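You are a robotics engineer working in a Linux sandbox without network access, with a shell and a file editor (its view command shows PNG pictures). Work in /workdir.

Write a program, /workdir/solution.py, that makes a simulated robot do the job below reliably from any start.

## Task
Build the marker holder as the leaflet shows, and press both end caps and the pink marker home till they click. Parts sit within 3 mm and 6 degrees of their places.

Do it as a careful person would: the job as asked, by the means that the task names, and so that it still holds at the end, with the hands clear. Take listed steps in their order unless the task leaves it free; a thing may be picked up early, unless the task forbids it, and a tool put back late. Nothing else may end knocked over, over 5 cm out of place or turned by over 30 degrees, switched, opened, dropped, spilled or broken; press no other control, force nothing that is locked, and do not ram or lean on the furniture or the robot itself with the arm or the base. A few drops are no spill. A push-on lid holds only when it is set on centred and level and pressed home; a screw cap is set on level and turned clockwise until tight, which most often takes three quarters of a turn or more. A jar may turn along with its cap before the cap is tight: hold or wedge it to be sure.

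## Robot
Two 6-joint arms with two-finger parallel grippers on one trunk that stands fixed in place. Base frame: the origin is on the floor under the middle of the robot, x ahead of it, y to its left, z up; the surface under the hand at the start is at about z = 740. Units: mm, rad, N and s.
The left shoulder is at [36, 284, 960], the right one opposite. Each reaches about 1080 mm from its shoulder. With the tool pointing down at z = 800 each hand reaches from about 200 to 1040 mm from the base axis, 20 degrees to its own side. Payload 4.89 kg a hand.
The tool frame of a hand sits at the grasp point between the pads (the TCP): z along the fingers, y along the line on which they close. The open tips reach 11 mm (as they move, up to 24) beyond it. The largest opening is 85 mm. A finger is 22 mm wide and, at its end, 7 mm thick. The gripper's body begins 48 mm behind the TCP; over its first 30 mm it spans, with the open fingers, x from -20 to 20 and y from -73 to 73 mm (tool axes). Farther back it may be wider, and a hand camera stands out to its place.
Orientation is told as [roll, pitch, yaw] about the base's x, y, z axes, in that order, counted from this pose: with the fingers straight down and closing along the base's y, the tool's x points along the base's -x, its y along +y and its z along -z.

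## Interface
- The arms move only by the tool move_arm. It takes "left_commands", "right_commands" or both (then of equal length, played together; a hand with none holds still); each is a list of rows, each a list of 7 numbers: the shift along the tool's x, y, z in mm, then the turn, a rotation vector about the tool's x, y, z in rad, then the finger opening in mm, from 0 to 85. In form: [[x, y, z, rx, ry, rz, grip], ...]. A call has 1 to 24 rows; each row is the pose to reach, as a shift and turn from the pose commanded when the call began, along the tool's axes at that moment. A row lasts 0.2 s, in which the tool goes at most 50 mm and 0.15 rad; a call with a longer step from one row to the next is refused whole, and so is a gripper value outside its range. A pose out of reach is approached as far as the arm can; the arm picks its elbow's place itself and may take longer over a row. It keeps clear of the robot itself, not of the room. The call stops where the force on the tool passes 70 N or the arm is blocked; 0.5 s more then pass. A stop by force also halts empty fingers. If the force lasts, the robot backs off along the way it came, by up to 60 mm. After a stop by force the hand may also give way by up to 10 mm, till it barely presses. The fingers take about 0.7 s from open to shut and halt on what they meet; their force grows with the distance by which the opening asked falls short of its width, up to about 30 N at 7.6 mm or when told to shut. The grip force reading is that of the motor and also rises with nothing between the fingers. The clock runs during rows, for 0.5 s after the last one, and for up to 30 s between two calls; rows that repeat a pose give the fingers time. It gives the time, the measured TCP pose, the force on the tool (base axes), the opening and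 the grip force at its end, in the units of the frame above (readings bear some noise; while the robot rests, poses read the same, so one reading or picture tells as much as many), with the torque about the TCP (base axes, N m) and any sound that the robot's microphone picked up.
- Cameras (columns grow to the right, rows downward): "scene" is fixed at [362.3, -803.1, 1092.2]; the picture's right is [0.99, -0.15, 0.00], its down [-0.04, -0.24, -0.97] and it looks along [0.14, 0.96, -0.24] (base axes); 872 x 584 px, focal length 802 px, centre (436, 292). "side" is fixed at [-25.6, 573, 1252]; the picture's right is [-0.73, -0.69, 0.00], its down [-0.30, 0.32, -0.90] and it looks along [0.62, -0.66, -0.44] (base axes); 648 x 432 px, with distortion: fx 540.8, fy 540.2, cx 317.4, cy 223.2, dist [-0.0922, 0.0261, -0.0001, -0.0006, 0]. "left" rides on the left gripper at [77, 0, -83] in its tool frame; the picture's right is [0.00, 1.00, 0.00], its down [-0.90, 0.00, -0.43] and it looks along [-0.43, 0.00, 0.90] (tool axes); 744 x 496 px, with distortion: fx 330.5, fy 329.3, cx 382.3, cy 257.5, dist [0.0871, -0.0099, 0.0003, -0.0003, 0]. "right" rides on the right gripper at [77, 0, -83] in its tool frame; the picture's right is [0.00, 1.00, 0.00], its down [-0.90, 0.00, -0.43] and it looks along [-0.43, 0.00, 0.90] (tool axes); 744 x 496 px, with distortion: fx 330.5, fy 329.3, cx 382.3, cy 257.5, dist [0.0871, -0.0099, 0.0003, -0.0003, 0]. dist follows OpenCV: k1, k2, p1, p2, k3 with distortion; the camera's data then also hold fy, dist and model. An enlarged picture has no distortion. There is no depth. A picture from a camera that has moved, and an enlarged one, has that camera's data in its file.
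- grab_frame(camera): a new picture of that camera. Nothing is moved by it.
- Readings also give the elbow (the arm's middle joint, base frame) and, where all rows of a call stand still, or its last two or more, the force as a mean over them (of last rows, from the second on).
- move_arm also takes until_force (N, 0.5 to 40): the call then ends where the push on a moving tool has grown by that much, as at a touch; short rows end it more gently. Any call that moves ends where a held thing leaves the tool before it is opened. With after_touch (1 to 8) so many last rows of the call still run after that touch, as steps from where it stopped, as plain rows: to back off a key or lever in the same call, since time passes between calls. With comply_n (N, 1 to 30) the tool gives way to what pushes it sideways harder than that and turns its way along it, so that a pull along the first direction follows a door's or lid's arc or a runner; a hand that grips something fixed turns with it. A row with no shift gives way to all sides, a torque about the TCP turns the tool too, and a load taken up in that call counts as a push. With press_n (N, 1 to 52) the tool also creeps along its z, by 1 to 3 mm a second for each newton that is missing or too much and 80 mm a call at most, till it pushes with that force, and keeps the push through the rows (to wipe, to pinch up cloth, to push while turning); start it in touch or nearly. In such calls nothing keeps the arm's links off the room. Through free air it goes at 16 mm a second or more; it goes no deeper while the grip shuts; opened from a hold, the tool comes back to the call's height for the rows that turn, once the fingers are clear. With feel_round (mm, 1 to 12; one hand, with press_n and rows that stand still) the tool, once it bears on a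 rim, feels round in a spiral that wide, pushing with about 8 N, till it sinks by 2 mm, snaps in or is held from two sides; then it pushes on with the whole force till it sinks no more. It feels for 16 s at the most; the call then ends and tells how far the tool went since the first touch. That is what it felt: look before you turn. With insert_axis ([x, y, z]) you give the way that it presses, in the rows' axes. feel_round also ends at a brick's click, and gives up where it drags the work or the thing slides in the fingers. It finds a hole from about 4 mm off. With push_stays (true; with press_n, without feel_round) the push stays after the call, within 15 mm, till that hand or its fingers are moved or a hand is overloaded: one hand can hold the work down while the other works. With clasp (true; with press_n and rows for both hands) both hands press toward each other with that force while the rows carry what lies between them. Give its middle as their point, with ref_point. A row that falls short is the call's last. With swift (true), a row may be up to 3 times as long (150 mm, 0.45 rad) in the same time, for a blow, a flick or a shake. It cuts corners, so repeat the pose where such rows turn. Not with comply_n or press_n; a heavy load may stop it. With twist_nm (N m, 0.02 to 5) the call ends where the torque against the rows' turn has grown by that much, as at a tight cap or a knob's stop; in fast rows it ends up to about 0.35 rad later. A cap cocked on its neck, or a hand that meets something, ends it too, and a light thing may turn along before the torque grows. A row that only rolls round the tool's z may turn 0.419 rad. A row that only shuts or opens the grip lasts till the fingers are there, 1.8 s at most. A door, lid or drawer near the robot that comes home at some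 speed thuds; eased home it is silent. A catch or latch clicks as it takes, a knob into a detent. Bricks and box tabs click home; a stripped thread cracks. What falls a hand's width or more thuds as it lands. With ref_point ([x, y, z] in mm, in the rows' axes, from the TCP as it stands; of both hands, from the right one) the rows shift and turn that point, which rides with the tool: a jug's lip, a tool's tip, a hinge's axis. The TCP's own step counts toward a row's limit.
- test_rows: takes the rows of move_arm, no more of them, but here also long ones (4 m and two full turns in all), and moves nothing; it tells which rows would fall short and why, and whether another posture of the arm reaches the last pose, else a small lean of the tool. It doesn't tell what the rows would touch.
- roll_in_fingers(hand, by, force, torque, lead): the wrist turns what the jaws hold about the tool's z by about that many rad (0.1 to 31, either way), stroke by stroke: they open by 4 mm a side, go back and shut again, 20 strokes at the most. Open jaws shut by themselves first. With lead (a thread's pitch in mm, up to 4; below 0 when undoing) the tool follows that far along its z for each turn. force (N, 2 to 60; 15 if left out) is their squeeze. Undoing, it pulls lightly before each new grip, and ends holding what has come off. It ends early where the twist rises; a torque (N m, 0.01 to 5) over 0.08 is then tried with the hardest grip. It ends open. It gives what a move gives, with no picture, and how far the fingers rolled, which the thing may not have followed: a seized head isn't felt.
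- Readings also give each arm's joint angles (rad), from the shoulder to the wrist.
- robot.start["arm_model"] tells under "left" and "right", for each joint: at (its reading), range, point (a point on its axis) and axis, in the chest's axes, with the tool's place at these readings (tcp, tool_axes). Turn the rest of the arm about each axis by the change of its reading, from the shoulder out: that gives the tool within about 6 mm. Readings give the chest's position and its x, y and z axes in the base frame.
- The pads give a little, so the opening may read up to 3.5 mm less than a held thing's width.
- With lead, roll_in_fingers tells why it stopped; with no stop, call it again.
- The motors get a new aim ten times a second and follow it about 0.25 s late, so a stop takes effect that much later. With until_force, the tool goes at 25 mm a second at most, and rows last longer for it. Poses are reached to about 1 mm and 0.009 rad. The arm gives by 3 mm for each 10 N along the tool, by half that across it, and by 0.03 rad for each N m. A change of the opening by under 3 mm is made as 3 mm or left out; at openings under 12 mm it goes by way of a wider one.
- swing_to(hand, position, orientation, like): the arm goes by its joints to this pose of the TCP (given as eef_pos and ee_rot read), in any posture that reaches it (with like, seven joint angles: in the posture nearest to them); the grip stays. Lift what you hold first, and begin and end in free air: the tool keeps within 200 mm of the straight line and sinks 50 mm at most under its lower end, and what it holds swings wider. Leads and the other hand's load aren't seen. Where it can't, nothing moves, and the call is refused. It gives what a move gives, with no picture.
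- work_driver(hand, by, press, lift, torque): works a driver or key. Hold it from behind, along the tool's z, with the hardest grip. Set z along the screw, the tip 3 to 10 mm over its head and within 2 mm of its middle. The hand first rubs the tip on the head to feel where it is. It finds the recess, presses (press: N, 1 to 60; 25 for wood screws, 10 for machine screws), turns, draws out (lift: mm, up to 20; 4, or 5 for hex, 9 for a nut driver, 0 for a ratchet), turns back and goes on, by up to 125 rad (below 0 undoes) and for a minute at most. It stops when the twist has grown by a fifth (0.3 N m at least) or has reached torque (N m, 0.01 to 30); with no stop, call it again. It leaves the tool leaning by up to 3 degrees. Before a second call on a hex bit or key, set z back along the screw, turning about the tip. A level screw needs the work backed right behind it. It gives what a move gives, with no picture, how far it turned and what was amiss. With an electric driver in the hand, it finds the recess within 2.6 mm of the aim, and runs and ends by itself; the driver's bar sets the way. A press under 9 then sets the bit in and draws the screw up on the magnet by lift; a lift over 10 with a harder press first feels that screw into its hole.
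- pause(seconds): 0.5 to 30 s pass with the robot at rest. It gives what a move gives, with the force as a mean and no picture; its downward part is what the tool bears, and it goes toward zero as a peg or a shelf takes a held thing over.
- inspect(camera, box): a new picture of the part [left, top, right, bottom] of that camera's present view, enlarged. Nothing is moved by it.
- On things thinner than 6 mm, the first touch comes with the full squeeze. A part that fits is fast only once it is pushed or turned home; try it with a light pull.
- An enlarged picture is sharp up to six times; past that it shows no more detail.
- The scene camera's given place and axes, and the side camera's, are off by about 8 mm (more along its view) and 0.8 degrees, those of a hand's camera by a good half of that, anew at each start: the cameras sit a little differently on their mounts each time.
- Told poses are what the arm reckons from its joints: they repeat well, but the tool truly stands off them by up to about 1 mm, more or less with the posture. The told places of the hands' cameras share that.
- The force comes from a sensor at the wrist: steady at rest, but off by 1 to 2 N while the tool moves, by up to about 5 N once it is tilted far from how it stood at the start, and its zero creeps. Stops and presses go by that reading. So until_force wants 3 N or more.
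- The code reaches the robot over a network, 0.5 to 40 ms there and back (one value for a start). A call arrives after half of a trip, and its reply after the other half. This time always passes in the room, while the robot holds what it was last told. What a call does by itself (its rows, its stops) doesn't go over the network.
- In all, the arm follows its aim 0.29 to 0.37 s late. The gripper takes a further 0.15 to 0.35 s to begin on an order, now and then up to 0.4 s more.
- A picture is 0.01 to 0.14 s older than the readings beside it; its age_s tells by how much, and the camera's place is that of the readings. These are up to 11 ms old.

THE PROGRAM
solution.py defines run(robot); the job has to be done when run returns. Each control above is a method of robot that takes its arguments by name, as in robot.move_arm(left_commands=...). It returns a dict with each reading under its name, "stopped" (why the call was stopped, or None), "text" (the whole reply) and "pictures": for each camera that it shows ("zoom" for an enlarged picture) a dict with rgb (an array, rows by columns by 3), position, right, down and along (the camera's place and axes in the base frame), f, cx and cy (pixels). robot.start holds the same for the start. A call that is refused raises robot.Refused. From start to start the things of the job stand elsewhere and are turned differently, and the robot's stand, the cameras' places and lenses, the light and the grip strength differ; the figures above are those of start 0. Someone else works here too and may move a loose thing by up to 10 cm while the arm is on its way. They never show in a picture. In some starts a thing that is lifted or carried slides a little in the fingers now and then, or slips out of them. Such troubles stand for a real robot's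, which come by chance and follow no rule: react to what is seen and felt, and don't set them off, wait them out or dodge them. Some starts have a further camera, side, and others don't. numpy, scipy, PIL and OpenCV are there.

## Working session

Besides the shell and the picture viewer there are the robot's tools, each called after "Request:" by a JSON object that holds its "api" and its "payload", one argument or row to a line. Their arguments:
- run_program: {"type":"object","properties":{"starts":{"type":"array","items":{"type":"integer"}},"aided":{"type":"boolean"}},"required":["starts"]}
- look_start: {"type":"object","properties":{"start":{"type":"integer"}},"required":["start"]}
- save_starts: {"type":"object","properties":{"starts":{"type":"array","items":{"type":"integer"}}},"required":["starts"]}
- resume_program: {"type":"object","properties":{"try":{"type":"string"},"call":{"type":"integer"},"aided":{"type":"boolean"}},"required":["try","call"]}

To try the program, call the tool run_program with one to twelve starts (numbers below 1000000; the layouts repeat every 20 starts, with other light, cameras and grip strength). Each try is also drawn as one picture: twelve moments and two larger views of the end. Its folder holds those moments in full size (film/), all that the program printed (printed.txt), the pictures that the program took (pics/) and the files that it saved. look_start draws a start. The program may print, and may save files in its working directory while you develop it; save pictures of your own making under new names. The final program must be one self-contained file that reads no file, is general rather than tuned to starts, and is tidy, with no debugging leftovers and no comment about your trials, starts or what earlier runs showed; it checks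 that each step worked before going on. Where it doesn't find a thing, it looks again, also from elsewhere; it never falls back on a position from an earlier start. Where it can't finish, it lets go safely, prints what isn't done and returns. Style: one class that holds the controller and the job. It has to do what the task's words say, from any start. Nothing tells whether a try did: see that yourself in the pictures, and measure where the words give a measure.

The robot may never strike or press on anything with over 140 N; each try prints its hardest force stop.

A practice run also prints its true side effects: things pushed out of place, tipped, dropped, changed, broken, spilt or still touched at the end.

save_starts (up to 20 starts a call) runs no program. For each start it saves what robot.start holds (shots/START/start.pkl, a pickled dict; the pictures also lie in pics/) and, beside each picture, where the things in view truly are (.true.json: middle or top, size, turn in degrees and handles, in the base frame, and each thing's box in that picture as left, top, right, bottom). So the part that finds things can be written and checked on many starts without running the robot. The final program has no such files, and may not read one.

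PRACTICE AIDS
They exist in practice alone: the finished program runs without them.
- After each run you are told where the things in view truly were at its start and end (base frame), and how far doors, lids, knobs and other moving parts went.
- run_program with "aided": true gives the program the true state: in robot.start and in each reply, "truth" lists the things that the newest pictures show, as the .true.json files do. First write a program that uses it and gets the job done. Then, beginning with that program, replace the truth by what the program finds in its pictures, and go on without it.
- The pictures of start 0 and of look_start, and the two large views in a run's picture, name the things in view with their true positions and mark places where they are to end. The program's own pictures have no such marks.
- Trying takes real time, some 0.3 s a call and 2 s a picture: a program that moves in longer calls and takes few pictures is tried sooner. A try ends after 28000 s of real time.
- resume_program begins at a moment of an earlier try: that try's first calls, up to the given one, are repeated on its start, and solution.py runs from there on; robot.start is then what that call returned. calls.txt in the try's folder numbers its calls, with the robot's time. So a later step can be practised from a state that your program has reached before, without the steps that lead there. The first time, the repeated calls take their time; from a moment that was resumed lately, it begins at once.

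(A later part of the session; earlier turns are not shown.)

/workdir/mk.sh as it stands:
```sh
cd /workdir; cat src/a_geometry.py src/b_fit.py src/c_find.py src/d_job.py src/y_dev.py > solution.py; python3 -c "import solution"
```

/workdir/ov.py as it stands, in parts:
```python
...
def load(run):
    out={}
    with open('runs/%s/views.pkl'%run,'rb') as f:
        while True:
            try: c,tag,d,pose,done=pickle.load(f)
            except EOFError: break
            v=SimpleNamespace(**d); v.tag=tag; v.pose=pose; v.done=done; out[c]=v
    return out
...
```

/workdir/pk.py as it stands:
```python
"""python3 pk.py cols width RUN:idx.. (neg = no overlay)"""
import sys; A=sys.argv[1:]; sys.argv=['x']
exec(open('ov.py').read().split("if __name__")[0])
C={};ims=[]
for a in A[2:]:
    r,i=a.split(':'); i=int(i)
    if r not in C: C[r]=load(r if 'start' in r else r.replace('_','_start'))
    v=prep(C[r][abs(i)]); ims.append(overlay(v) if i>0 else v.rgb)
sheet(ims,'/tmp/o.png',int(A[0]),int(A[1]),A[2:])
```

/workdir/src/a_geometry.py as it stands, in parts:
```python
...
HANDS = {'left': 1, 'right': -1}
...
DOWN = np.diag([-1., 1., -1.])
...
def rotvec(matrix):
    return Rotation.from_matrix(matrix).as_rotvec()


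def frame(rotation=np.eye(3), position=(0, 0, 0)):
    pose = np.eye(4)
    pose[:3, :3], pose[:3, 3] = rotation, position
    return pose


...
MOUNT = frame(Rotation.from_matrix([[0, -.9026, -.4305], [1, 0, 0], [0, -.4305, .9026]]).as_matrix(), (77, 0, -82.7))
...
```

```bash
cd /workdir; awk '$1>55 && $1<100' runs/020_start122/log.txt | cut -c1-170 | head -24; echo; awk '$1>163 && $1<204' runs/020_start122/log.txt | cut -c1-150; echo; grep -E "recognise" runs/020_start124/log.txt | grep -v "bridge \[[78]" | cut -c1-150 | head -30
```

```text
59 scan ['carriage', 'bridge', 'marker', 'cap', 'spring'] [329.47 169.69 1058.77] #19
59 recognise carriage [440.28 222.84 739.94] up 1.0 [0.94] dark True TRUE-mine [-0. 1. 0.] tilt 0 #20
59 recognise bridge [387.63 -111.15 739.88] up 1.0 [0.8] dark True TRUE-mine [-1. 1. 0.] tilt 0 #21
59 recognise marker [537.43 220.29 748.99] up 1.0 [0.66 0.56] dark True TRUE-mine [-0. 1. 0.] tilt 0 #22
59 recognise cap [483.62 -91.14 739.98] up 1.0 [0.77] dark True TRUE-mine [-1. 0. -0.] tilt 0 #23
59 recognise cap [456.83 -196.7 739.98] up 1.0 [0.75] dark True TRUE-mine [-1. 1. -0.] tilt 0 #24
59 recognise spring [478.53 150.05 740.02] up 1.0 [0.74] dark True TRUE-mine [-2. 1. -0.] tilt 0 #25
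59 recognise spring [352.67 -8.8 740.01] up 1.0 [0.74] dark True TRUE-mine [-1. -0. -0.] tilt 0 #26
59 plan bridge left 0 -0.06 -1.14 0.36 
65 measure bridge [387.88 -110.92 739.88] [0.24 0.23 0.] 0.97 #27
68 measure bridge [387.92 -111.1 739.86] [0.05 -0.19 -0.02] 0.95 #28
70 measure bridge [388. -111.34 739.94] [0.08 -0.24 0.08] 0.88 #29
75 FAIL the fingers did not close on the bridge [387.61 -112.24 767.02] 
90 plan bridge right 0 -0.06 -1.14 1.56 
96 measure holder [516.27 36.51 731.05] [0.11 -1.22 -8.32] 0.62 #30

164  truth base [515 39 806] yaw -65 tilt 0 | bridge [501 -45 745] yaw -149 tilt 0 
172 scan ['bridge', 'cap', 'spring'] [516.24 -13.65 1049.52] #52
172 recognise bridge [500.81 -44.25 739.91] up 1.0 [0.91 0.34] dark True TRUE-mine [0. -1. 0.] tilt 0 #53
172 recognise cap [483.15 -89.61 740.] up 1.0 [0.91 0.27 0.67] dark True TRUE-mine [-0. -1. -0.] tilt 0 #54
172 rejected spring [537.18 189.9 746.2] up 0.0 [0.14 0.29 0.13 0.32] dark False TRUE-mine [-70. -54. 12.] tilt 0 #55
172 recognise spring [477.32 151.6 740.] up 1.0 [0.72 0.36] dark True TRUE-mine [-0. -1. -0.] tilt 0 #56
172 rejected spring [705.18 -419.92 746.2] up 0.0 [0.21 0.33] dark True TRUE-mine [-353. 429. 12.] tilt 0 #57
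172 rejected spring [553.55 -316.33 746.2] up -0.0 [0.18 0.21] dark False TRUE-mine [-219. 310. 12.] tilt 0 #58
172 rejected spring [485.4 -43.72 746.2] up 0.0 [0.14 0.27] dark False TRUE-mine [-140. 18. 12.] tilt 0 #59
172 recognise spring [627.92 46.55 746.2] up -0.0 [0.4 0.69] dark False TRUE-mine [-153. 122. 12.] tilt 0 #60
177 scan ['spring'] [530.29 -170.29 1061.29] #61
177 rejected spring [535.45 181.17 755.2] up -0.0 [0.11 0.24 0.08 0.24] dark False TRUE-mine [-70. -44. 3.] tilt 0 #62
177 rejected spring [705.8 -463.34 746.2] up 0.0 [0.2 0.28] dark True TRUE-mine [-354. 436. 12.] tilt 0 #63
177 rejected spring [693.42 -416.13 746.2] up 0.0 [0.15 0.25] dark False TRUE-mine [-341. 425. 12.] tilt 0 #64
177 recognise spring [707.24 -331.32 746.2] up -0.0 [0.2 0.43] dark True TRUE-mine [-358. 304. 12.] tilt 0 #65
182 first bridge #66
184 recognise bridge [500.72 -44.4 739.69] up 1.0 [0.95 0.21] dark True TRUE-mine [0. -1. 0.] tilt 0 #67
184 patch [496.77 -46.62 749.54] TRUE-mine [0. -1. 0.] tilt 0 #68
184 plan bridge right 0.24 0.54 -1.13 7.38 
189 measure bridge [500.61 -44.39 739.56] [-0.11 0.01 -0.13] 0.96 #69
191 measure bridge [500.84 -44.28 739.42] [0.23 0.11 -0.14] 0.92 #70
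194 measure bridge [501.18 -44.57 739.52] [0.34 -0.3 0.1] 0.9 #71
196 in hand bridge [-0.12 0.11 0.08] [0.26 -2.62 3.09] [0.84] 28.1 TRUE-mine [0.4 -0.5 -0.7] tilt 0 #72
198 RECOVERED bridge 
198 in hand bridge [-0.08 0.03 0.17] [0.06 -1.33 0.77] [0.85] 28.1 TRUE-mine [0.4 -0.6 -0.7] tilt 0 #73
201 in hand bridge [-0.03 -0.02 0.11] [-0.03 -1.55 0.35] [0.87] 28.1 TRUE-mine [0.6 -0.5 -0.6] tilt 0 #74
203  stopped stopped in row 2 (right hand): the force on the tool changed by as much as was asked; the [354.17 0.13 802.84] 
203 put down bridge [360.5 0.25 775.38] [-0. 0. 1.] [0.41 0.27 35.35] 

9 recognise holder [758.46 108.09 739.25] up 1.0 [0.38] dark True TRUE-mine [-3. 8. 1.] tilt 0 #3
60 recognise spring [206.14 178.82 740.] up 1.0 [0.36] dark True TRUE-mine [612. 45. -0.] tilt 0 #26
64 recognise carriage [753.21 -44.02 739.9] up 1.0 [0.85] dark True TRUE-mine [2. -1. 0.] tilt 0 #29
68 recognise cap [894.64 -223.66 739.98] up 1.0 [0.75] dark True TRUE-mine [1. -1. -0.] tilt 0 #35
68 recognise spring [931.7 -98.45 739.98] up 1.0 [0.61] dark True TRUE-mine [3. -1. 0.] tilt 0 #36
72 recognise marker [877.06 148.1 740.] up 1.0 [0.44] dark True TRUE-mine [-9. -0. 9.] tilt 0 #38
72 recognise cap [919.23 221.86 739.98] up 1.0 [0.73] dark True TRUE-mine [2. -1. -0.] tilt 0 #40
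126 recognise carriage [755.67 -45.22 740.11] up 1.0 [0.95 0.39 0.97] dark True TRUE-mine [-1. 0. -0.] tilt 0 #51
182 recognise carriage [780.79 -45.38 764.02] up -1.0 [0.35 0.3 0.4] dark True TRUE-mine [3. 1. -0.] tilt 0 #67
205 recognise carriage [785.34 -47.19 740.07] up 1.0 [0.9 0.38 0.91] dark True TRUE-mine [-0. 0. -0.] tilt 0 #73
231 recognise carriage [785.37 -47.42 740.12] up 1.0 [0.95 0.37 0.97] dark True TRUE-mine [-0. 0. -0.] tilt 0 #79
256 recognise carriage [785.39 -47.31 740.15] up 1.0 [0.96 0.38 0.99] dark True TRUE-mine [-0. 0. -0.] tilt 0 #85
326 recognise marker [872.52 148.44 740.02] up 1.0 [0.53 0.18 0.53 0.21] dark True TRUE-mine [-5. -0. 9.] tilt 0 #101
334 recognise cap [821.12 217.45 747.] up 0.0 [0.29 0.58 0.28] dark True TRUE-mine [2. 0. 0.] tilt 90 #103
340 recognise cap [821.34 217.64 747.03] up 0.0 [0.21 0.76 0.16] dark True TRUE-mine [1. -0. -0.] tilt 90 #105
354 recognise cap [790.71 272.95 740.] up 1.0 [0.38 0.35 0.43] dark False TRUE-mine [22. -39. -0.] tilt 180 #108
354 recognise cap [812.2 234.32 755.] up -1.0 [0.61 0.36 0.89] dark True TRUE-mine [1. -0. -1.] tilt 180 #109
361 recognise cap [811.83 234.34 754.99] up -1.0 [0.62 0.31 0.84] dark True TRUE-mine [1. -0. -0.] tilt 180 #111
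```

```bash
cd /workdir; grep -n -E "scan" runs/020_start124/log.txt | sed -n 1,14p | cut -c1-150; grep -E "scan" runs/020_start123/log.txt | awk '$1>270 && $1<285' | cut -c1-150; sed -n 1,200p runs/020_start122/calls.txt | awk '{ if ($0 ~ / 7[0-7]\./) print }' | cut -c1-260 | head -12
```

```text
2:9 scan ['holder', 'carriage', 'bridge', 'marker', 'cap', 'spring'] [330.22 189.98 1059.27] #2
5:18 scan ['carriage', 'bridge', 'marker', 'cap', 'spring'] [329.95 -150.37 1060.55] #5
7:22 scan ['carriage', 'bridge', 'marker', 'cap', 'spring'] [529.79 -150.54 1060.08] #7
9:26 scan ['carriage', 'bridge', 'marker', 'cap', 'spring'] [529.99 189.18 1059.99] #9
11:30 scan ['carriage', 'bridge', 'marker', 'cap', 'spring'] [729.59 190.26 1060.] #11
13:35 scan ['carriage', 'bridge', 'marker', 'cap', 'spring'] [689.6 -114.28 1060.12] #13
20:60 scan ['carriage', 'bridge', 'marker', 'cap', 'spring'] [329.72 169.22 1060.05] #19
29:64 scan ['carriage', 'bridge', 'marker', 'cap', 'spring'] [331.3 -169.68 1061.03] #28
34:68 scan ['bridge', 'marker', 'cap', 'spring'] [529.96 -169.5 1059.97] #33
38:72 scan ['marker', 'cap'] [530.22 169.55 1059.62] #37
56:126 scan ['carriage', 'bridge'] [745.18 -95.6 1049.49] #50
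70:160 scan ['carriage', 'bridge'] [767. -4.02 1049.49] #60
80:182 scan ['carriage', 'bridge'] [760.12 -32.08 1033.84] #66
90:205 scan ['carriage', 'bridge'] [775.38 15.75 1049.18] #72
276 scan ['bridge', 'cap'] [609.09 -231.56 1049.51] #88
279 scan ['cap'] [529.67 -170.81 1059.97] #91
282 scan ['cap'] [729.94 -169.71 1059.45] #92
81 70.3 s move_arm
82 70.3 s inspect
83 71.6 s move_arm
84 72.7 s move_arm
85 74.7 s move_arm
86 77.2 s pause
```

```bash
cd /workdir; python3 pk.py 3 620 020_124:-19 020_124:26 020_124:-37 020_124:38 020_122:65 020_122:60 020_123:-88 020_122:29 020_121:-100; ls runs/020_start122/
```

```text
calls.txt
film
film.png
log.txt
pics
printed.txt
solution.py
views.pkl
```

View /tmp/o.png

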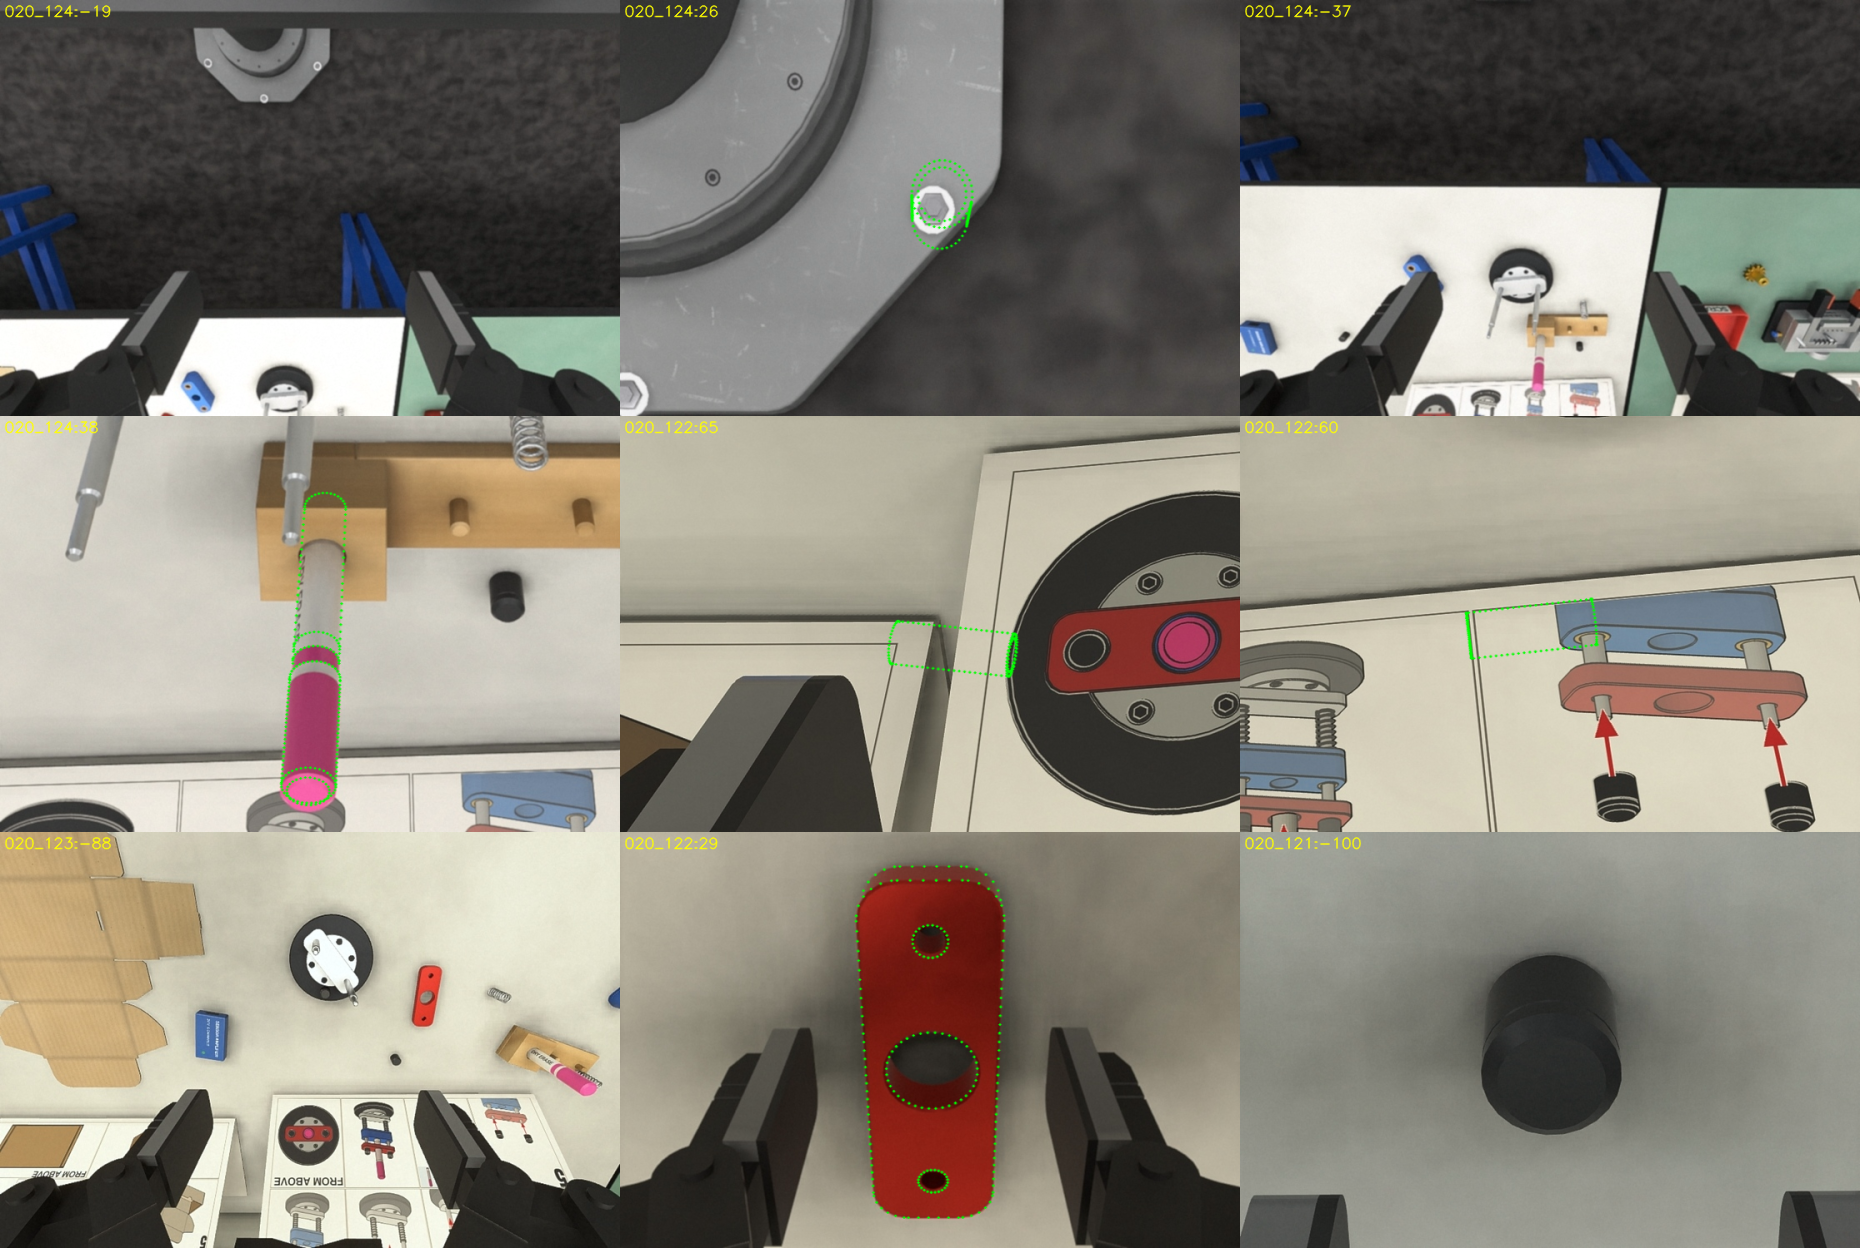

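```bash
cd /workdir; cat > solution.py <<'EOF'
def run(robot):
    print({k:v for k,v in robot.start.items() if 'gripper' in k or 'force' in k or k=='time'})
    print(robot.pause(seconds=1)['text'][:500])
EOF
python3 - <<'EOF'
import json,glob,numpy as np
D=[];P=[]
for s in range(20):
    T={}
    for f in glob.glob(f'shots/{s}/**/*.true.json',recursive=True):
        j=json.load(open(f)); j=j if isinstance(j,list) else j.get('things',j)
        for t in j:
            c=t.get('centre') or t.get('middle')
            if c: T[t['name'],tuple(np.round(c))]=1
    h=[np.array(c) for n,c in T if n=='holder base']
    if not h: print(s,'no holder'); continue
    d=[np.linalg.norm((np.array(c)-h[0])[:2]) for n,c in T if n in('coil spring','blue carriage','red bridge','end cap','pink marker')]
    D.append((s,len(d),int(min(d)),int(max(d))))
print(D)
EOF
```

```text
[(0, 7, 104, 270), (1, 7, 151, 327), (2, 7, 118, 242), (3, 7, 143, 421), (4, 7, 117, 369), (5, 7, 113, 405), (6, 7, 145, 322), (7, 7, 106, 347), (8, 7, 126, 375), (9, 7, 103, 298), (10, 7, 117, 256), (11, 7, 111, 396), (12, 7, 92, 339), (13, 7, 100, 317), (14, 7, 104, 321), (15, 7, 126, 257), (16, 7, 136, 194), (17, 7, 108, 229), (18, 7, 123, 248), (19, 7, 142, 297)]
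```

Request:
{"api": "resume_program", "payload": {
  "try": "020_start122",
  "call": 85
}}

```text
start 122: the program ran to its end; ended at 76 s after 1 calls; force stops 0; side effects: pn bridge is still touched; picture: runs/021_start122/film.png
truly, at the start (base frame, mm): holder base middle [515.0, 39.0, 806.0], turned -65.0 degrees; coil spring middle [352.0, -9.0, 758.0], turned -68.0 degrees; coil spring middle [477.0, 151.0, 758.0], turned 79.0 degrees; blue carriage middle [440.0, 224.0, 752.0], turned -16.0 degrees; red bridge middle [387.0, -110.0, 745.0], turned 177.0 degrees; end cap middle [483.0, -91.0, 747.0], turned 35.0 degrees; end cap middle [456.0, -196.0, 747.0], turned -163.0 degrees; pink marker middle [537.0, 221.0, 808.0], turned -124.0 degrees; peg board middle [564.0, 262.0, 757.0], turned -124.0 degrees; sensor amplifier middle [548.0, -335.0, 748.0], turned -10.0 degrees; scrap tray middle [518.0, 500.0, 754.0], turned -90.0 degrees; holder leaflet middle [724.0, -81.0, 873.0], turned -85.0 degrees; brown mailer left lid wing middle [543.0, -436.0, 741.0], turned to 0.0 degrees (shut 90.0, open 0.0); brown mailer left back ear middle [467.0, -432.0, 741.0], turned to 0.0 degrees (shut 90.0, open 0.0); mailer leaflet middle [797.0, -530.0, 873.0], turned -90.0 degrees; brown mailer left inner wall middle [394.0, -358.0, 741.0], turned to -0.0 degrees (shut 90.0, open 0.0)
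truly, at the end (base frame, mm): holder base middle [515.0, 39.0, 806.0], turned -65.0 degrees; coil spring middle [352.0, -9.0, 758.0], turned -68.0 degrees; coil spring middle [477.0, 151.0, 758.0], turned 79.0 degrees; blue carriage middle [440.0, 224.0, 752.0], turned -16.0 degrees; red bridge middle [387.0, -111.0, 745.0], turned 177.0 degrees; end cap middle [483.0, -91.0, 747.0], turned 35.0 degrees; end cap middle [456.0, -196.0, 747.0], turned -163.0 degrees; pink marker middle [537.0, 221.0, 808.0], turned -124.0 degrees; brown mailer left inner wall middle [394.0, -358.0, 741.0], turned to -0.0 degrees (shut 90.0, open 0.0); sensor amplifier middle [548.0, -335.0, 748.0], turned -10.0 degrees; brown mailer left wall top middle [394.0, -389.0, 741.0], turned to -0.0 degrees (shut 90.0, open 0.0); brown mailer left outer wall middle [394.0, -420.0, 741.0], turned to -0.0 degrees (shut 90.0, open 0.0); brown mailer left front ear middle [321.0, -432.0, 741.0], turned to -0.0 degrees (shut 90.0, open 0.0); brown mailer left back ear middle [467.0, -432.0, 741.0], turned to 0.0 degrees (shut 90.0, open 0.0); holder leaflet middle [724.0, -81.0, 873.0], turned -85.0 degrees; brown mailer middle [394.0, -530.0, 741.0], turned -90.0 degrees
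truly, parts that move: brown mailer left lid wing turns from 90 (shut) to 0 (open) degrees: 0 at the start, 0 to 0 on the way, 0 at the end; brown mailer left back ear turns from 90 (shut) to 0 (open) degrees: 0 at the start, 0 to 0 on the way, 0 at the end; brown mailer left inner wall turns from 90 (shut) to 0 (open) degrees: -0 at the start, -0 to -0 on the way, -0 at the end; brown mailer front wall turns from 90 (shut) to 0 (open) degrees: 0 at the start, 0 to 0 on the way, 0 at the end; brown mailer back wall turns from 90 (shut) to 0 (open) degrees: -0 at the start, -0 to -0 on the way, -0 at the end; brown mailer left outer wall turns from 90 (shut) to 0 (open) degrees: -0 at the start, -0 to -0 on the way, -0 at the end; brown mailer left front ear turns from 90 (shut) to 0 (open) degrees: -0 at the start, -0 to -0 on the way, -0 at the end; brown mailer right outer wall turns from 90 (shut) to 0 (open) degrees: -0 at the start, -0 to -0 on the way, -0 at the end
{'time': 74.7, 'left_wrist_force': [-0.4, 1.1, 4.5], 'left_mean force': [-0.38, 1.08, 3.59], 'left_gripper_width': 0.0, 'left_grasp_force': 27.0, 'right_wrist_force': [-0.4, 0.5, 0.2], 'right_mean force': [-0.36, 0.46, 0.24], 'right_gripper_width': 85.0, 'right_grasp_force': 0.1}
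time: 76.2
left_eef_pos: [383.3, -110.5, 774.3]
left_ee_rot: [-0.002, -0.005, -0.059]
left_wrist_force: [-0.6, 1.1, 4.8]
left_mean force: [-0.48, 1.21, 4.61]
left_torque: [0.05, 0.04, 0.0]
left_gripper_width: 0.0
left_grasp_force: 26.7
left_joint angles: [0.806, 0.613, 0.0, 1.799, 2.416, 1.573, 0.747]
left_elbow: [224.0, 238.9, 1308.0]
right_eef_pos: [379.9, -520.8, 1079.9]
right_ee_rot: [0.0, 0.0, -0.001]
right_wrist_force: [-0.4, 0.1, 0.4]
right_mean force: [-0.28, 0.36, 0.24]
right_torque: [0
```

```bash
cd /workdir; sh mk.sh; python3 - <<'EOF'
import pickle,glob,numpy as np
from solution import *
np.set_printoptions(precision=1,suppress=True,linewidth=200)
for s in range(40):
    st=pickle.load(open(f'shots/{s}/start.pkl','rb'))
    out=[]
    for h in HANDS:
        p=st['pictures'][h]
        R=Rotation.from_euler('xyz',st[h+'_ee_rot']).as_matrix()@DOWN
        m=inv(frame(R,st[h+'_eef_pos']))@frame(np.transpose([p[n] for n in('right','down','along')]),p['position'])
        out.append(np.r_[m[:3,3],np.degrees(rotvec(MOUNT[:3,:3].T@m[:3,:3]))])
    print(s,*out,p['rgb'].shape,round(p['f']))
EOF
```

```text
0 [ 78.4   0.3 -82.6  -0.    0.   -0. ] [ 76.6  -0.5 -82.7  -0.    0.   -0.1] (496, 744, 3) 330
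1 [ 76.9  -1.3 -82.4  -0.    0.1   0. ] [ 76.8   0.2 -82.7  -0.1   0.1   0.1] (496, 744, 3) 330
2 [ 78.2   0.4 -82.6  -0.    0.1  -0.1] [ 76.7  -0.4 -82.9   0.    0.1  -0.1] (496, 744, 3) 330
3 [ 75.6  -0.2 -82.6  -0.1   0.1  -0. ] [ 76.8   0.4 -83.   -0.    0.   -0.1] (496, 744, 3) 330
4 [ 76.3  -1.3 -82.6   0.1  -0.    0. ] [ 76.7   0.4 -83.2   0.2   0.   -0. ] (496, 744, 3) 330
5 [ 76.   -0.2 -82.8   0.   -0.   -0. ] [ 76.6   0.1 -83.    0.1  -0.   -0. ] (496, 744, 3) 330
6 [ 76.1   1.7 -82.6  -0.1   0.    0.1] [ 77.1   0.1 -82.9  -0.1   0.1   0.1] (496, 744, 3) 330
7 [ 76.6   1.1 -82.5   0.   -0.1   0.1] [ 77.3   0.2 -82.8   0.    0.   -0. ] (496, 744, 3) 330
8 [ 76.2  -0.8 -82.7   0.    0.   -0.1] [ 76.8   0.2 -82.7  -0.    0.1  -0.1] (496, 744, 3) 330
9 [ 75.5   0.6 -82.6   0.1   0.   -0.1] [ 77.3   0.3 -82.2   0.1   0.   -0.1] (496, 744, 3) 330
10 [ 78.7   0.2 -82.6  -0.    0.   -0. ] [ 76.6  -0.5 -82.8  -0.    0.1   0. ] (496, 744, 3) 330
11 [ 76.3   1.2 -82.7  -0.   -0.1   0. ] [ 77.1   0.3 -82.6  -0.1  -0.1  -0. ] (496, 744, 3) 330
12 [ 76.5   1.4 -82.6  -0.    0.    0. ] [ 77.5  -0.2 -82.6   0.    0.    0. ] (496, 744, 3) 330
13 [ 76.4   0.9 -82.7   0.   -0.   -0. ] [ 77.4   0.2 -83.    0.    0.   -0. ] (496, 744, 3) 330
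14 [ 78.3  -0.9 -82.7  -0.1  -0.    0. ] [ 76.4  -0.5 -82.7  -0.    0.   -0. ] (496, 744, 3) 330
15 [ 76.   -1.4 -82.8  -0.   -0.    0. ] [ 76.5   0.1 -83.   -0.    0.1   0. ] (496, 744, 3) 330
16 [ 78.   -0.8 -82.6   0.1  -0.1  -0.1] [ 76.3  -0.3 -82.6   0.1   0.1  -0.1] (496, 744, 3) 330
17 [ 76.2  -1.3 -83.   -0.    0.    0.1] [ 76.4   0.2 -82.9   0.    0.    0.1] (496, 744, 3) 330
18 [ 75.7   0.6 -82.8   0.1  -0.1  -0. ] [ 77.2   0.1 -83.1   0.1  -0.   -0. ] (496, 744, 3) 330
19 [ 76.1   1.3 -83.1   0.    0.   -0. ] [ 77.4   0.2 -82.9  -0.   -0.    0. ] (496, 744, 3) 330
20 [ 75.7  -0.3 -82.9   0.   -0.    0. ] [ 76.9   0.5 -82.8  -0.    0.    0. ] (496, 744, 3) 330
21 [ 76.8  -1.2 -82.6  -0.1  -0.    0.1] [ 76.4   0.3 -82.7  -0.   -0.   -0. ] (496, 744, 3) 330
22 [ 77.5   1.5 -82.4  -0.1  -0.   -0. ] [ 77.3  -0.6 -82.7  -0.   -0.    0. ] (496, 744, 3) 330
23 [ 75.8  -0.1 -82.4   0.   -0.1   0. ] [ 77.1   0.  -82.5   0.   -0.   -0. ] (496, 744, 3) 330
24 [ 76.6   1.3 -82.9   0.    0.   -0. ] [ 77.3  -0.1 -82.8  -0.   -0.   -0. ] (496, 744, 3) 330
25 [ 75.9   0.7 -82.9   0.    0.   -0.1] [ 77.    0.1 -82.9   0.    0.1  -0. ] (496, 744, 3) 330
26 [ 76.4  -1.5 -82.6   0.1   0.1  -0.1] [ 76.6   0.3 -82.9   0.1   0.1  -0. ] (496, 744, 3) 330
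27 [ 76.2   1.1 -82.9  -0.1   0.1  -0. ] [ 77.1  -0.1 -82.6  -0.1   0.1  -0.1] (496, 744, 3) 330
28 [ 75.6  -0.9 -82.8  -0.   -0.    0.1] [ 76.9   0.3 -82.6  -0.   -0.1   0.1] (496, 744, 3) 330
29 [ 77.8  -1.6 -82.6   0.    0.1   0. ] [ 76.4   0.  -82.6   0.   -0.    0. ] (496, 744, 3) 330
30 [ 77.2  -1.5 -82.3  -0.   -0.1   0.1] [ 76.8   0.2 -82.5  -0.1  -0.1   0.1] (496, 744, 3) 330
31 [ 76.4  -1.4 -82.7   0.    0.1  -0.1] [ 76.4   0.2 -82.8   0.    0.1  -0.1] (496, 744, 3) 330
32 [ 76.8   1.6 -82.6   0.1  -0.1  -0. ] [ 77.3   0.  -82.8  -0.   -0.1  -0.1] (496, 744, 3) 330
33 [ 76.   -0.6 -82.7   0.    0.    0.1] [ 76.7   0.4 -82.7  -0.    0.    0. ] (496, 744, 3) 330
34 [ 77.4   1.2 -82.9   0.    0.    0. ] [ 77.   -0.2 -82.8  -0.    0.   -0. ] (496, 744, 3) 330
35 [ 76.9  -1.5 -82.7   0.1   0.1   0. ] [ 76.4   0.1 -82.7   0.1   0.1   0. ] (496, 744, 3) 330
36 [ 75.9  -1.2 -82.6   0.   -0.1   0.1] [ 76.8   0.6 -82.3  -0.1  -0.    0.1] (496, 744, 3) 330
37 [ 76.4   0.8 -82.5   0.    0.   -0. ] [ 77.1   0.  -82.8   0.1   0.    0. ] (496, 744, 3) 330
38 [ 75.6   0.6 -82.5   0.   -0.1   0.1] [ 77.    0.4 -82.9   0.1  -0.    0.1] (496, 744, 3) 330
39 [ 78.3  -1.1 -82.5  -0.   -0.    0. ] [ 76.7  -0.2 -82.5  -0.1  -0.    0. ] (496, 744, 3) 330
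```

```bash
cd /workdir; cat ov.py | head -20; python3 - <<'EOF'
import pickle,numpy as np
np.set_printoptions(precision=2,suppress=True,linewidth=200)
f=open('runs/020_start122/views.pkl','rb')
while True:
    c,a,d,pose,done=pickle.load(f)
    if 26<=c<=30: print(c,a,d['tool'][:3,3])
    if c>30: break
EOF
sed -n 74,90p runs/020_start122/calls.txt; ls runs/020_start122/pics | sed -n 55,70p
```

```text
"""python3 ov.py RUN out cols width idx... : overlays of logged views"""
import sys,pickle,cv2,numpy as np
src=open('src/a_geometry.py').read()+open('src/b_fit.py').read()
exec(src)
def load(run):
    out={}
    with open('runs/%s/views.pkl'%run,'rb') as f:
        while True:
            try: c,tag,d,pose,done=pickle.load(f)
            except EOFError: break
            v=SimpleNamespace(**d); v.tag=tag; v.pose=pose; v.done=done; out[c]=v
    return out
def prep(v):
    if not hasattr(v,'rgb'):
        v.rgb=cv2.imdecode(v.png,1); v.tone=cv2.GaussianBlur(np.log(v.rgb.astype(np.float32)+25),(0,0),.9)
    return v
def overlay(v,shape=None,pose=None,col=(0,255,0),img=None):
    prep(v)
    if img is None: img=np.ascontiguousarray(v.rgb.copy())
    pose=v.pose if pose is None else pose
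26 ('recognise', 'spring') [ 329.67  169.59 1058.87]
27 ('measure', 'bridge') [ 442.53 -228.43  908.16]
28 ('measure', 'bridge') [ 387.34 -110.4   809.27]
29 ('measure', 'bridge') [ 388.71 -111.54  765.22]
30 ('measure', 'holder') [478.09  38.13 973.3 ]
74 60.9 s test_rows
75 60.9 s test_rows
76 65.1 s move_arm
77 65.2 s inspect
78 65.3 s test_rows
79 67.5 s move_arm
80 67.5 s inspect
81 70.3 s move_arm
82 70.3 s inspect
83 71.6 s move_arm
84 72.7 s move_arm
85 74.7 s move_arm
86 77.2 s pause
87 79.3 s move_arm
88 83.3 s move_arm
89 83.4 s test_rows
90 88.8 s move_arm
077_zoom.json
077_zoom.png
079_zoom.json
079_zoom.png
080_zoom.json
080_zoom.png
086_zoom.json
086_zoom.png
090_zoom.json
090_zoom.png
092_zoom.json
092_zoom.png
112_zoom.json
112_zoom.png
116_zoom.json
116_zoom.png
```

```bash
cd /workdir; cat > solution.py <<'EOF'
def run(robot):
    print(robot.start['text'][:330])
    r=robot.inspect(camera='left',box=[200,100,500,300]); print(list(r), r['text'][:200], r['pictures']['zoom']['position'])
    print(robot.pause(seconds=1)['text'][:100])
    r=robot.inspect(camera='left',box=[200,100,500,300]); print(r['pictures']['zoom']['position'])
EOF
cat runs/020_start122/pics/079_zoom.json | cut -c1-400; cat runs/020_start122/pics/080_zoom.json | cut -c1-400
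```

```text
{"position": [261.0, 169.1, 1148.5], "right": [0.0, 1.0, 0.0055], "down": [0.9399, -0.0019, 0.3415], "along": [0.3415, 0.0051, -0.9398], "f": 1960.0, "cx": 467.6, "cy": -7.4, "age_s": 0.034}
{"position": [261.0, 169.1, 1148.6], "right": [0.0, 1.0, 0.0055], "down": [0.9398, -0.0019, 0.3415], "along": [0.3415, 0.0051, -0.9398], "f": 1960.1, "cx": 1225.8, "cy": 514.8, "age_s": 0.04}
```

Request:
{"api": "resume_program", "payload": {
  "try": "020_start122",
  "call": 81
}}

```text
start 122: the program ran to its end; ended at 72 s after 3 calls; force stops 0; side effects: none; picture: runs/022_start122/film.png
truly, at the start (base frame, mm): holder base middle [515.0, 39.0, 806.0], turned -65.0 degrees; coil spring middle [352.0, -9.0, 758.0], turned -68.0 degrees; coil spring middle [477.0, 151.0, 758.0], turned 79.0 degrees; blue carriage middle [440.0, 224.0, 752.0], turned -16.0 degrees; red bridge middle [387.0, -110.0, 745.0], turned 177.0 degrees; end cap middle [483.0, -91.0, 747.0], turned 35.0 degrees; end cap middle [456.0, -196.0, 747.0], turned -163.0 degrees; pink marker middle [537.0, 221.0, 808.0], turned -124.0 degrees; peg board middle [564.0, 262.0, 757.0], turned -124.0 degrees; sensor amplifier middle [548.0, -335.0, 748.0], turned -10.0 degrees; scrap tray middle [518.0, 500.0, 754.0], turned -90.0 degrees; holder leaflet middle [724.0, -81.0, 873.0], turned -85.0 degrees; brown mailer left lid wing middle [543.0, -436.0, 741.0], turned to 0.0 degrees (shut 90.0, open 0.0); brown mailer left back ear middle [467.0, -432.0, 741.0], turned to 0.0 degrees (shut 90.0, open 0.0); mailer leaflet middle [797.0, -530.0, 873.0], turned -90.0 degrees; brown mailer left inner wall middle [394.0, -358.0, 741.0], turned to -0.0 degrees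 (shut 90.0, open 0.0)
truly, at the end (base frame, mm): holder base middle [515.0, 39.0, 806.0], turned -65.0 degrees; coil spring middle [352.0, -9.0, 758.0], turned -68.0 degrees; coil spring middle [477.0, 151.0, 758.0], turned 79.0 degrees; blue carriage middle [440.0, 224.0, 752.0], turned -16.0 degrees; red bridge middle [387.0, -110.0, 745.0], turned 177.0 degrees; end cap middle [483.0, -91.0, 747.0], turned 35.0 degrees; end cap middle [456.0, -196.0, 747.0], turned -163.0 degrees; pink marker middle [537.0, 221.0, 808.0], turned -124.0 degrees; brown mailer left inner wall middle [394.0, -358.0, 741.0], turned to -0.0 degrees (shut 90.0, open 0.0); sensor amplifier middle [548.0, -335.0, 748.0], turned -10.0 degrees; brown mailer left wall top middle [394.0, -389.0, 741.0], turned to -0.0 degrees (shut 90.0, open 0.0); brown mailer left outer wall middle [394.0, -420.0, 741.0], turned to -0.0 degrees (shut 90.0, open 0.0); brown mailer left front ear middle [321.0, -432.0, 741.0], turned to -0.0 degrees (shut 90.0, open 0.0); brown mailer left back ear middle [467.0, -432.0, 741.0], turned to 0.0 degrees (shut 90.0, open 0.0); holder leaflet middle [724.0, -81.0, 873.0], turned -85.0 degrees; brown mailer middle [394.0, -530.0, 741.0], turned -90.0 degrees
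truly, parts that move: brown mailer left lid wing turns from 90 (shut) to 0 (open) degrees: 0 at the start, 0 to 0 on the way, 0 at the end; brown mailer left back ear turns from 90 (shut) to 0 (open) degrees: 0 at the start, 0 to 0 on the way, 0 at the end; brown mailer left inner wall turns from 90 (shut) to 0 (open) degrees: -0 at the start, -0 to -0 on the way, -0 at the end; brown mailer front wall turns from 90 (shut) to 0 (open) degrees: 0 at the start, 0 to 0 on the way, 0 at the end; brown mailer back wall turns from 90 (shut) to 0 (open) degrees: -0 at the start, -0 to -0 on the way, -0 at the end; brown mailer left outer wall turns from 90 (shut) to 0 (open) degrees: -0 at the start, -0 to -0 on the way, -0 at the end; brown mailer left front ear turns from 90 (shut) to 0 (open) degrees: -0 at the start, -0 to -0 on the way, -0 at the end; brown mailer right outer wall turns from 90 (shut) to 0 (open) degrees: -0 at the start, -0 to -0 on the way, -0 at the end
time: 70.3
left_eef_pos: [384.4, -109.9, 772.3]
left_ee_rot: [-0.002, -0.005, -0.059]
left_wrist_force: [-0.1, 0.1, 0.1]
left_torque: [-0.02, 0.01, -0.01]
left_gripper_width: 48.4
left_grasp_force: 0.1
left_joint angles: [0.805, 0.616, 0.0, 1.799, 2.421, 1.573, 0.745]
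left_elbow: [225.0, 237.9, 1307.0]
right_eef_pos: [380.1, -52
['stopped', 'text', '2.53 times; it has an f, cx and cy of its own', 'pictures'] 2.53 times; it has an f, cx and cy of its own [ 311.5 -107.   847.4]
time: 71.9
left_eef_pos: [384.4, -109.9, 772.3]
left_ee_rot: [-0.002, -0.005, -0.059]
left_wrist_for
[ 311.5 -107.   847.4]
```

```bash
cd /workdir; ls runs/020_start122/pics | head -12; cat runs/020_start122/pics/000_left.json; echo;  cat runs/020_start122/pics/000_right.json; echo; cat shots/2/pics/*left.json | cut -c1-400; python3 - <<'EOF'
import pickle
st=pickle.load(open('shots/2/start.pkl','rb')); print(st['left_eef_pos'],st['right_eef_pos'],st['pictures']['left']['position'],st['pictures']['right']['position'])
st=pickle.load(open('shots/22/start.pkl','rb')); print(st['left_eef_pos'],st['right_eef_pos'],st['pictures']['left']['position'],st['pictures']['right']['position'])
EOF
grep -h calibrate runs/0{15,16,17,18,19,20}_*/log.txt | cut -c1-150 | head -60
```

```text
000_left.json
000_left.png
000_right.json
000_right.png
000_scene.json
000_scene.png
000_side.json
000_side.png
007_zoom.json
007_zoom.png
009_zoom.json
009_zoom.png
{"position": [603.8, 295.6, 1066.6], "right": [-0.003, 1.0, 0.0013], "down": [0.9025, 0.0022, 0.4307], "along": [0.4307, 0.0025, -0.9025], "f": 330.5, "cx": 382.3, "cy": 257.5, "fy": 329.3, "dist": [0.0871, -0.0099, 0.0003, -0.0003, 0], "model": "radial", "age_s": 0.035}
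{"position": [526.6, -296.5, 1165.7], "right": [-0.0021, 1.0, 0.0013], "down": [0.9028, 0.0014, 0.4302], "along": [0.4302, 0.0021, -0.9028], "f": 330.5, "cx": 382.3, "cy": 257.5, "fy": 329.3, "dist": [0.0871, -0.0099, 0.0003, -0.0003, 0], "model": "radial", "age_s": 0.035}
{"position": [540.9, 296.7, 1177.2], "right": [-0.002, 1.0, 0.0004], "down": [0.9026, 0.0016, 0.4306], "along": [0.4306, 0.0013, -0.9026], "f": 330.5, "cx": 382.3, "cy": 257.5, "fy": 329.3, "dist": [0.0871, -0.0099, 0.0003, -0.0003, 0], "model": "radial", "age_s": 0.076}
[619.1, 296.3, 1094.6] [524.0, -294.1, 998.7] [ 540.9  296.7 1177.2] [ 447.1 -294.5 1081.4]
[607.4, 251.4, 1016.1] [685.6, -396.5, 1036.8] [ 530.1  252.9 1098.7] [ 608.3 -397.1 1119.5]
54 calibrate left [368.53 -215.26 740.13 0.68] [-1.23 1.05 -9.07] [-6.35 -0.32 5.08] 0.15 [0.79 0.82 0.92 0.88 0.86] 
345 calibrate right [368. -216.48 739.56 0.68] [4.49 -0.11 -1.9] [-2.91 9.65 5.07] 0.23 [0.71 0.88 0.96 0.85 0.88] 
54 calibrate left [429.83 -118.45 739.2 0.98] [-0.43 3.64 -3.2] [1.77 -0.24 6.8] 0.11 [0.83 0.91 0.92 0.9 0.89] 
55 calibrate left [540.09 -130.76 739.62 -1.26] [-2.37 2.28 2.51] [-1.32 1.04 -3.19] 0.12 [0.64 0.72 0.8 0.74 0.71] 
298 calibrate right [540.28 -129.16 739.87 -1.26] [-0.86 2.13 0.09] [-5.19 0.82 -2.76] 0.24 [0.55 0.68 0.75 0.68 0.71] 
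55 calibrate left [480.14 90.31 739.04 -1.48] [1.06 3.27 -5.6] [-3.36 3.12 -5.31] 0.14 [0.61 0.75 0.79 0.73 0.75] 
55 calibrate left [394.23 -7.49 739.77 -0.09] [5.22 -0.33 -6.7] [-10.17 -1.22 4.35] 0.19 [0.7 0.82 0.88 0.81 0.85] 
54 calibrate left [309.8 30.95 739. -0.91] [-1.81 0.31 -0.83] [-4.42 1.5 1.44] 0.32 [0.83 0.92 0.9 0.91 0.86] 
56 calibrate left [540.23 -130.74 739.07 -1.26] [-2.49 2. 2.95] [-1.48 1.81 -4.17] 0.26 [0.64 0.7 0.82 0.78 0.72] 
300 calibrate right [540.05 -129.14 739.37 -1.26] [-0.99 2.36 0.53] [-3.8 0.3 -0.52] 0.09 [0.57 0.68 0.72 0.67 0.72] 
55 calibrate left [394.14 -7.53 739.33 -0.09] [5.14 -0.6 -6.23] [-9.99 -0.99 3.69] 0.13 [0.72 0.88 0.87 0.83 0.85] 
54 calibrate left [485.17 -28.64 739.36 -1.4] [-4.35 -0.41 3.46] [1.86 -4.55 1.23] 0.15 [0.84 0.86 0.9 0.9 0.86] 
54 calibrate left [460.72 -92.67 739.3 1.5] [2.38 3.35 1.08] [-1.33 -8.56 6.98] 0.17 [0.87 0.88 0.9 0.9 0.86] 
273 calibrate right [460.48 -94.14 739.66 1.5] [-2.87 -2.1 -6.35] [2.13 1.09 -2.15] 0.2 [0.8 0.86 0.89 0.87 0.85] 
55 calibrate left [377.5 7.69 739.76 1.23] [2.26 -0.02 4.7] [-5.07 1.31 3.02] 0.1 [0.86 0.9 0.89 0.9 0.9] 
53 calibrate left [551. -15.72 739.14 -1.17] [1.46 0.98 -5.64] [1.2 0.31 2.4] 0.25 [0.84 0.87 0.91 0.88 0.88] 
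53 calibrate left [463.25 -83.15 739.68 0.51] [-3.53 -4.06 -2.33] [-5.53 3.37 -3.74] 0.24 [0.83 0.93 0.89 0.88 0.88] 
53 calibrate left [386.17 -8.16 739.64 -0.14] [0.62 0.7 -3.04] [2.78 -3.48 -0.06] 0.06 [0.85 0.93 0.89 0.91 0.89] 
101 calibrate right [387.47 -7.17 739.77 -0.14] [1.16 -3.17 2.42] [-3.05 5.36 -5.07] 0.1 [0.6 0.68 0.81 0.67 0.72] 
53 calibrate left [804.56 5.68 739.35 1.46] [1.27 -5.46 -3.54] [5.24 -3.98 -3.47] 0.09 [0.72 0.73 0.77 0.82 0.82] 
52 calibrate left [342.61 23.32 740.19 1.22] [0.87 -0.96 10.37] [-7.54 1.97 -1.79] 0.21 [0.82 0.9 0.87 0.84 0.87] 
57 calibrate left [377.12 93.11 739.61 -0.39] [-5.15 0.07 -10.89] [-0.59 -3.44 3.03] 0.08 [0.84 0.91 0.91 0.93 0.88] 
53 calibrate left [551.05 -15.71 739.02 -1.17] [1.37 1.15 -5.6] [1.32 0.63 2.3] 0.14 [0.85 0.87 0.91 0.89 0.89] 
646 calibrate right [550.34 -16.39 739.49 -1.18] [-1.41 -0.24 2.11] [-7.96 -11.61 0.17] 0.11 [0.66 0.83 0.87 0.79 0.8] 
53 calibrate left [386.3 -8.29 739.94 -0.14] [0.54 0.83 -3.24] [2.71 -3.44 -0.28] 0.15 [0.85 0.94 0.91 0.92 0.89] 
53 calibrate left [804.37 5.63 739.04 1.46] [1.31 -5.88 -3.33] [5.11 -3.64 -4.16] 0.26 [0.71 0.7 0.77 0.83 0.78] 
221 calibrate right [804.03 4.25 739.29 1.46] [-1.1 -0.75 8.33] [-6.51 3.89 -1.96] 0.22 [0.83 0.87 0.83 0.79 0.85] 
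57 calibrate left [377.21 93.08 739.09 -0.39] [-5.12 -0.09 -10.29] [-0.75 -3.52 2.95] 0.03 [0.82 0.92 0.9 0.94 0.88] 
54 calibrate left [550.16 -15.71 739.6 -1.17] [0.16 -0.79 -2.57] [-3.66 2.49 -4.51] 0.19 [0.87 0.9 0.92 0.89 0.89] 
139 calibrate right [550.11 -16.8 739.34 -1.18] [1.33 3.04 -3.33] [7.53 2.39 -2.47] 0.09 [0.81 0.87 0.9 0.85 0.85] 
53 calibrate left [483.21 -159.32 739.8 -0.67] [-1.27 -2.56 1.11] [6.54 1.54 -1.46] 0.15 [0.79 0.91 0.92 0.88 0.87] 
91 calibrate right [483.45 -157.42 739.84 -0.67] [-1.41 -2.69 -0.44] [-4.23 -3. 7.16] 0.09 [0.79 0.9 0.92 0.83 0.84] 
54 calibrate left [516.15 37.72 739.26 -1.14] [2.57 5.73 -19.13] [-5.61 1.23 3.15] 0.18 [0.65 0.8 0.86 0.79 0.8] 
108 calibrate right [515.63 39.11 739.58 -1.14] [0.87 6.33 -6.06] [4.21 4.87 5.] 0.25 [0.82 0.9 0.93 0.89 0.87] 
52 calibrate left [590.92 -211.84 739.62 0.68] [-0.41 -0.58 4.42] [10.89 0.52 0.73] 0.09 [0.85 0.89 0.87 0.86 0.89] 
239 calibrate right [590.14 -213.33 739.58 0.68] [1.44 5.11 -2.33] [8.03 -1.81 -4.5] 0.1 [0.85 0.89 0.93 0.89 0.91] 
55 calibrate left [754.55 116.73 739.06 -1.47] [4.34 -0.72 -1.47] [3.25 6.23 -1.02] 0.16 [0.71 0.81 0.82 0.8 0.82] 
98 calibrate right [756.15 116.1 739.89 -1.47] [2.57 6.03 -0.07] [1.52 6.07 4.72] 0.14 [0.89 0.91 0.87 0.86 0.94] 
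54 calibrate left [335.78 -80.79 740.08 0.44] [1.7 -1.98 5.9] [1.9 1.49 -1.74] 0.22 [0.82 0.89 0.92 0.9 0.89] 
413 calibrate right [335.51 -81.7 739.75 0.44] [0.93 -4.44 -1.38] [-0.2 0.01 -5.62] 0.12 [0.75 0.86 0.92 0.86 0.78] 
55 calibrate left [549.98 -15.65 739.61 -1.17] [0.13 -0.88 -2.6] [-3.6 2.81 -5.26] 0.21 [0.86 0.89 0.91 0.9 0.89] 
585 calibrate right [550.03 -16.76 739.26 -1.18] [1.35 3.03 -3.23] [7.41 2.27 -2.07] 0.2 [0.78 0.88 0.91 0.81 0.83] 
54 calibrate left [483.2 -159.49 740.05 -0.67] [-1.27 -2.36 0.76] [6.72 0.95 -0.58] 0.18 [0.78 0.92 0.92 0.89 0.87] 
93 calibrate right [483.39 -157.35 739.92 -0.67] [-1.53 -2.69 -0.6] [-3.94 -2.76 6.45] 0.1 [0.8 0.9 0.92 0.82 0.84] 
55 calibrate left [516.15 37.73 739.37 -1.14] [2.59 5.81 -19.2] [-5.65 1.17 3.48] 0.15 [0.65 0.81 0.87 0.79 0.81] 
112 calibrate right [515.62 39.21 739.01 -1.13] [1. 6.1 -5.55] [4.33 5.04 4.28] 0.12 [0.83 0.91 0.92 0.9 0.86] 
53 calibrate left [590.87 -211.52 739.26 0.68] [-0.16 -0.83 4.77] [11.1 1.22 -0.54] 0.11 [0.84 0.89 0.87 0.85 0.89] 
218 calibrate right [590.11 -213.23 739.03 0.68] [1.65 4.73 -1.89] [8.42 -2.22 -3.87] 0.15 [0.84 0.91 0.93 0.88 0.92] 
55 calibrate left [754.32 116.92 738.99 -1.47] [4.44 -0.86 -1.58] [3.57 7.21 -2.74] 0.11 [0.7 0.82 0.82 0.79 0.82] 
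99 calibrate right [756.17 116.1 740.14 -1.47] [2.75 6.12 -0.36] [1.55 5.78 4.63] 0.43 [0.89 0.9 0.87 0.85 0.93] 
56 calibrate left [335.86 -80.89 739.51 0.44] [1.63 -2.22 6.35] [2.03 0.83 -0.52] 0.16 [0.84 0.89 0.93 0.9 0.89] 
297 calibrate right [281.83 -144.67 740.03 0.43] [0.73 -4.15 -1.7] [-0.26 -0.04 -4.97] 0.19 [0.77 0.91 0.92 0.89 0.84] 
```

Request:
{"api": "save_starts", "payload": {
  "starts": [102,105,108,110,116,117,118,119,120,121,122,123,124,126,142,162]
}}

```text
shots/102: start.pkl, pics/000_scene.true.json, pics/000_right.true.json, pics/000_left.true.json, pics/000_side.true.json
shots/105: start.pkl, pics/000_scene.true.json, pics/000_right.true.json, pics/000_left.true.json, pics/000_side.true.json
shots/108: start.pkl, pics/000_scene.true.json, pics/000_right.true.json, pics/000_left.true.json, pics/000_side.true.json
shots/110: start.pkl, pics/000_scene.true.json, pics/000_right.true.json, pics/000_left.true.json, pics/000_side.true.json
shots/116: start.pkl, pics/000_scene.true.json, pics/000_right.true.json, pics/000_left.true.json, pics/000_side.true.json
shots/117: start.pkl, pics/000_scene.true.json, pics/000_right.true.json, pics/000_left.true.json, pics/000_side.true.json
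shots/118: start.pkl, pics/000_scene.true.json, pics/000_right.true.json, pics/000_left.true.json, pics/000_side.true.json
shots/119: start.pkl, pics/000_scene.true.json, pics/000_right.true.json, pics/000_left.true.json, pics/000_side.true.json
shots/120: start.pkl, pics/000_scene.true.json, pics/000_right.true.json, pics/000_left.true.json, pics/000_side.true.json
shots/121: start.pkl, pics/000_scene.true.json, pics/000_right.true.json, pics/000_left.true.json, pics/000_side.true.json
shots/122: start.pkl, pics/000_scene.true.json, pics/000_right.true.json, pics/000_left.true.json, pics/000_side.true.json
shots/123: start.pkl, pics/000_scene.true.json, pics/000_right.true.json, pics/000_left.true.json, pics/000_side.true.json
shots/124: start.pkl, pics/000_scene.true.json, pics/000_right.true.json, pics/000_left.true.json, pics/000_side.true.json
shots/126: start.pkl, pics/000_scene.true.json, pics/000_right.true.json, pics/000_left.true.json, pics/000_side.true.json
shots/142: start.pkl, pics/000_scene.true.json, pics/000_right.true.json, pics/000_left.true.json, pics/000_side.true.json
shots/162: start.pkl, pics/000_scene.true.json, pics/000_right.true.json, pics/000_left.true.json, pics/000_side.true.json
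```

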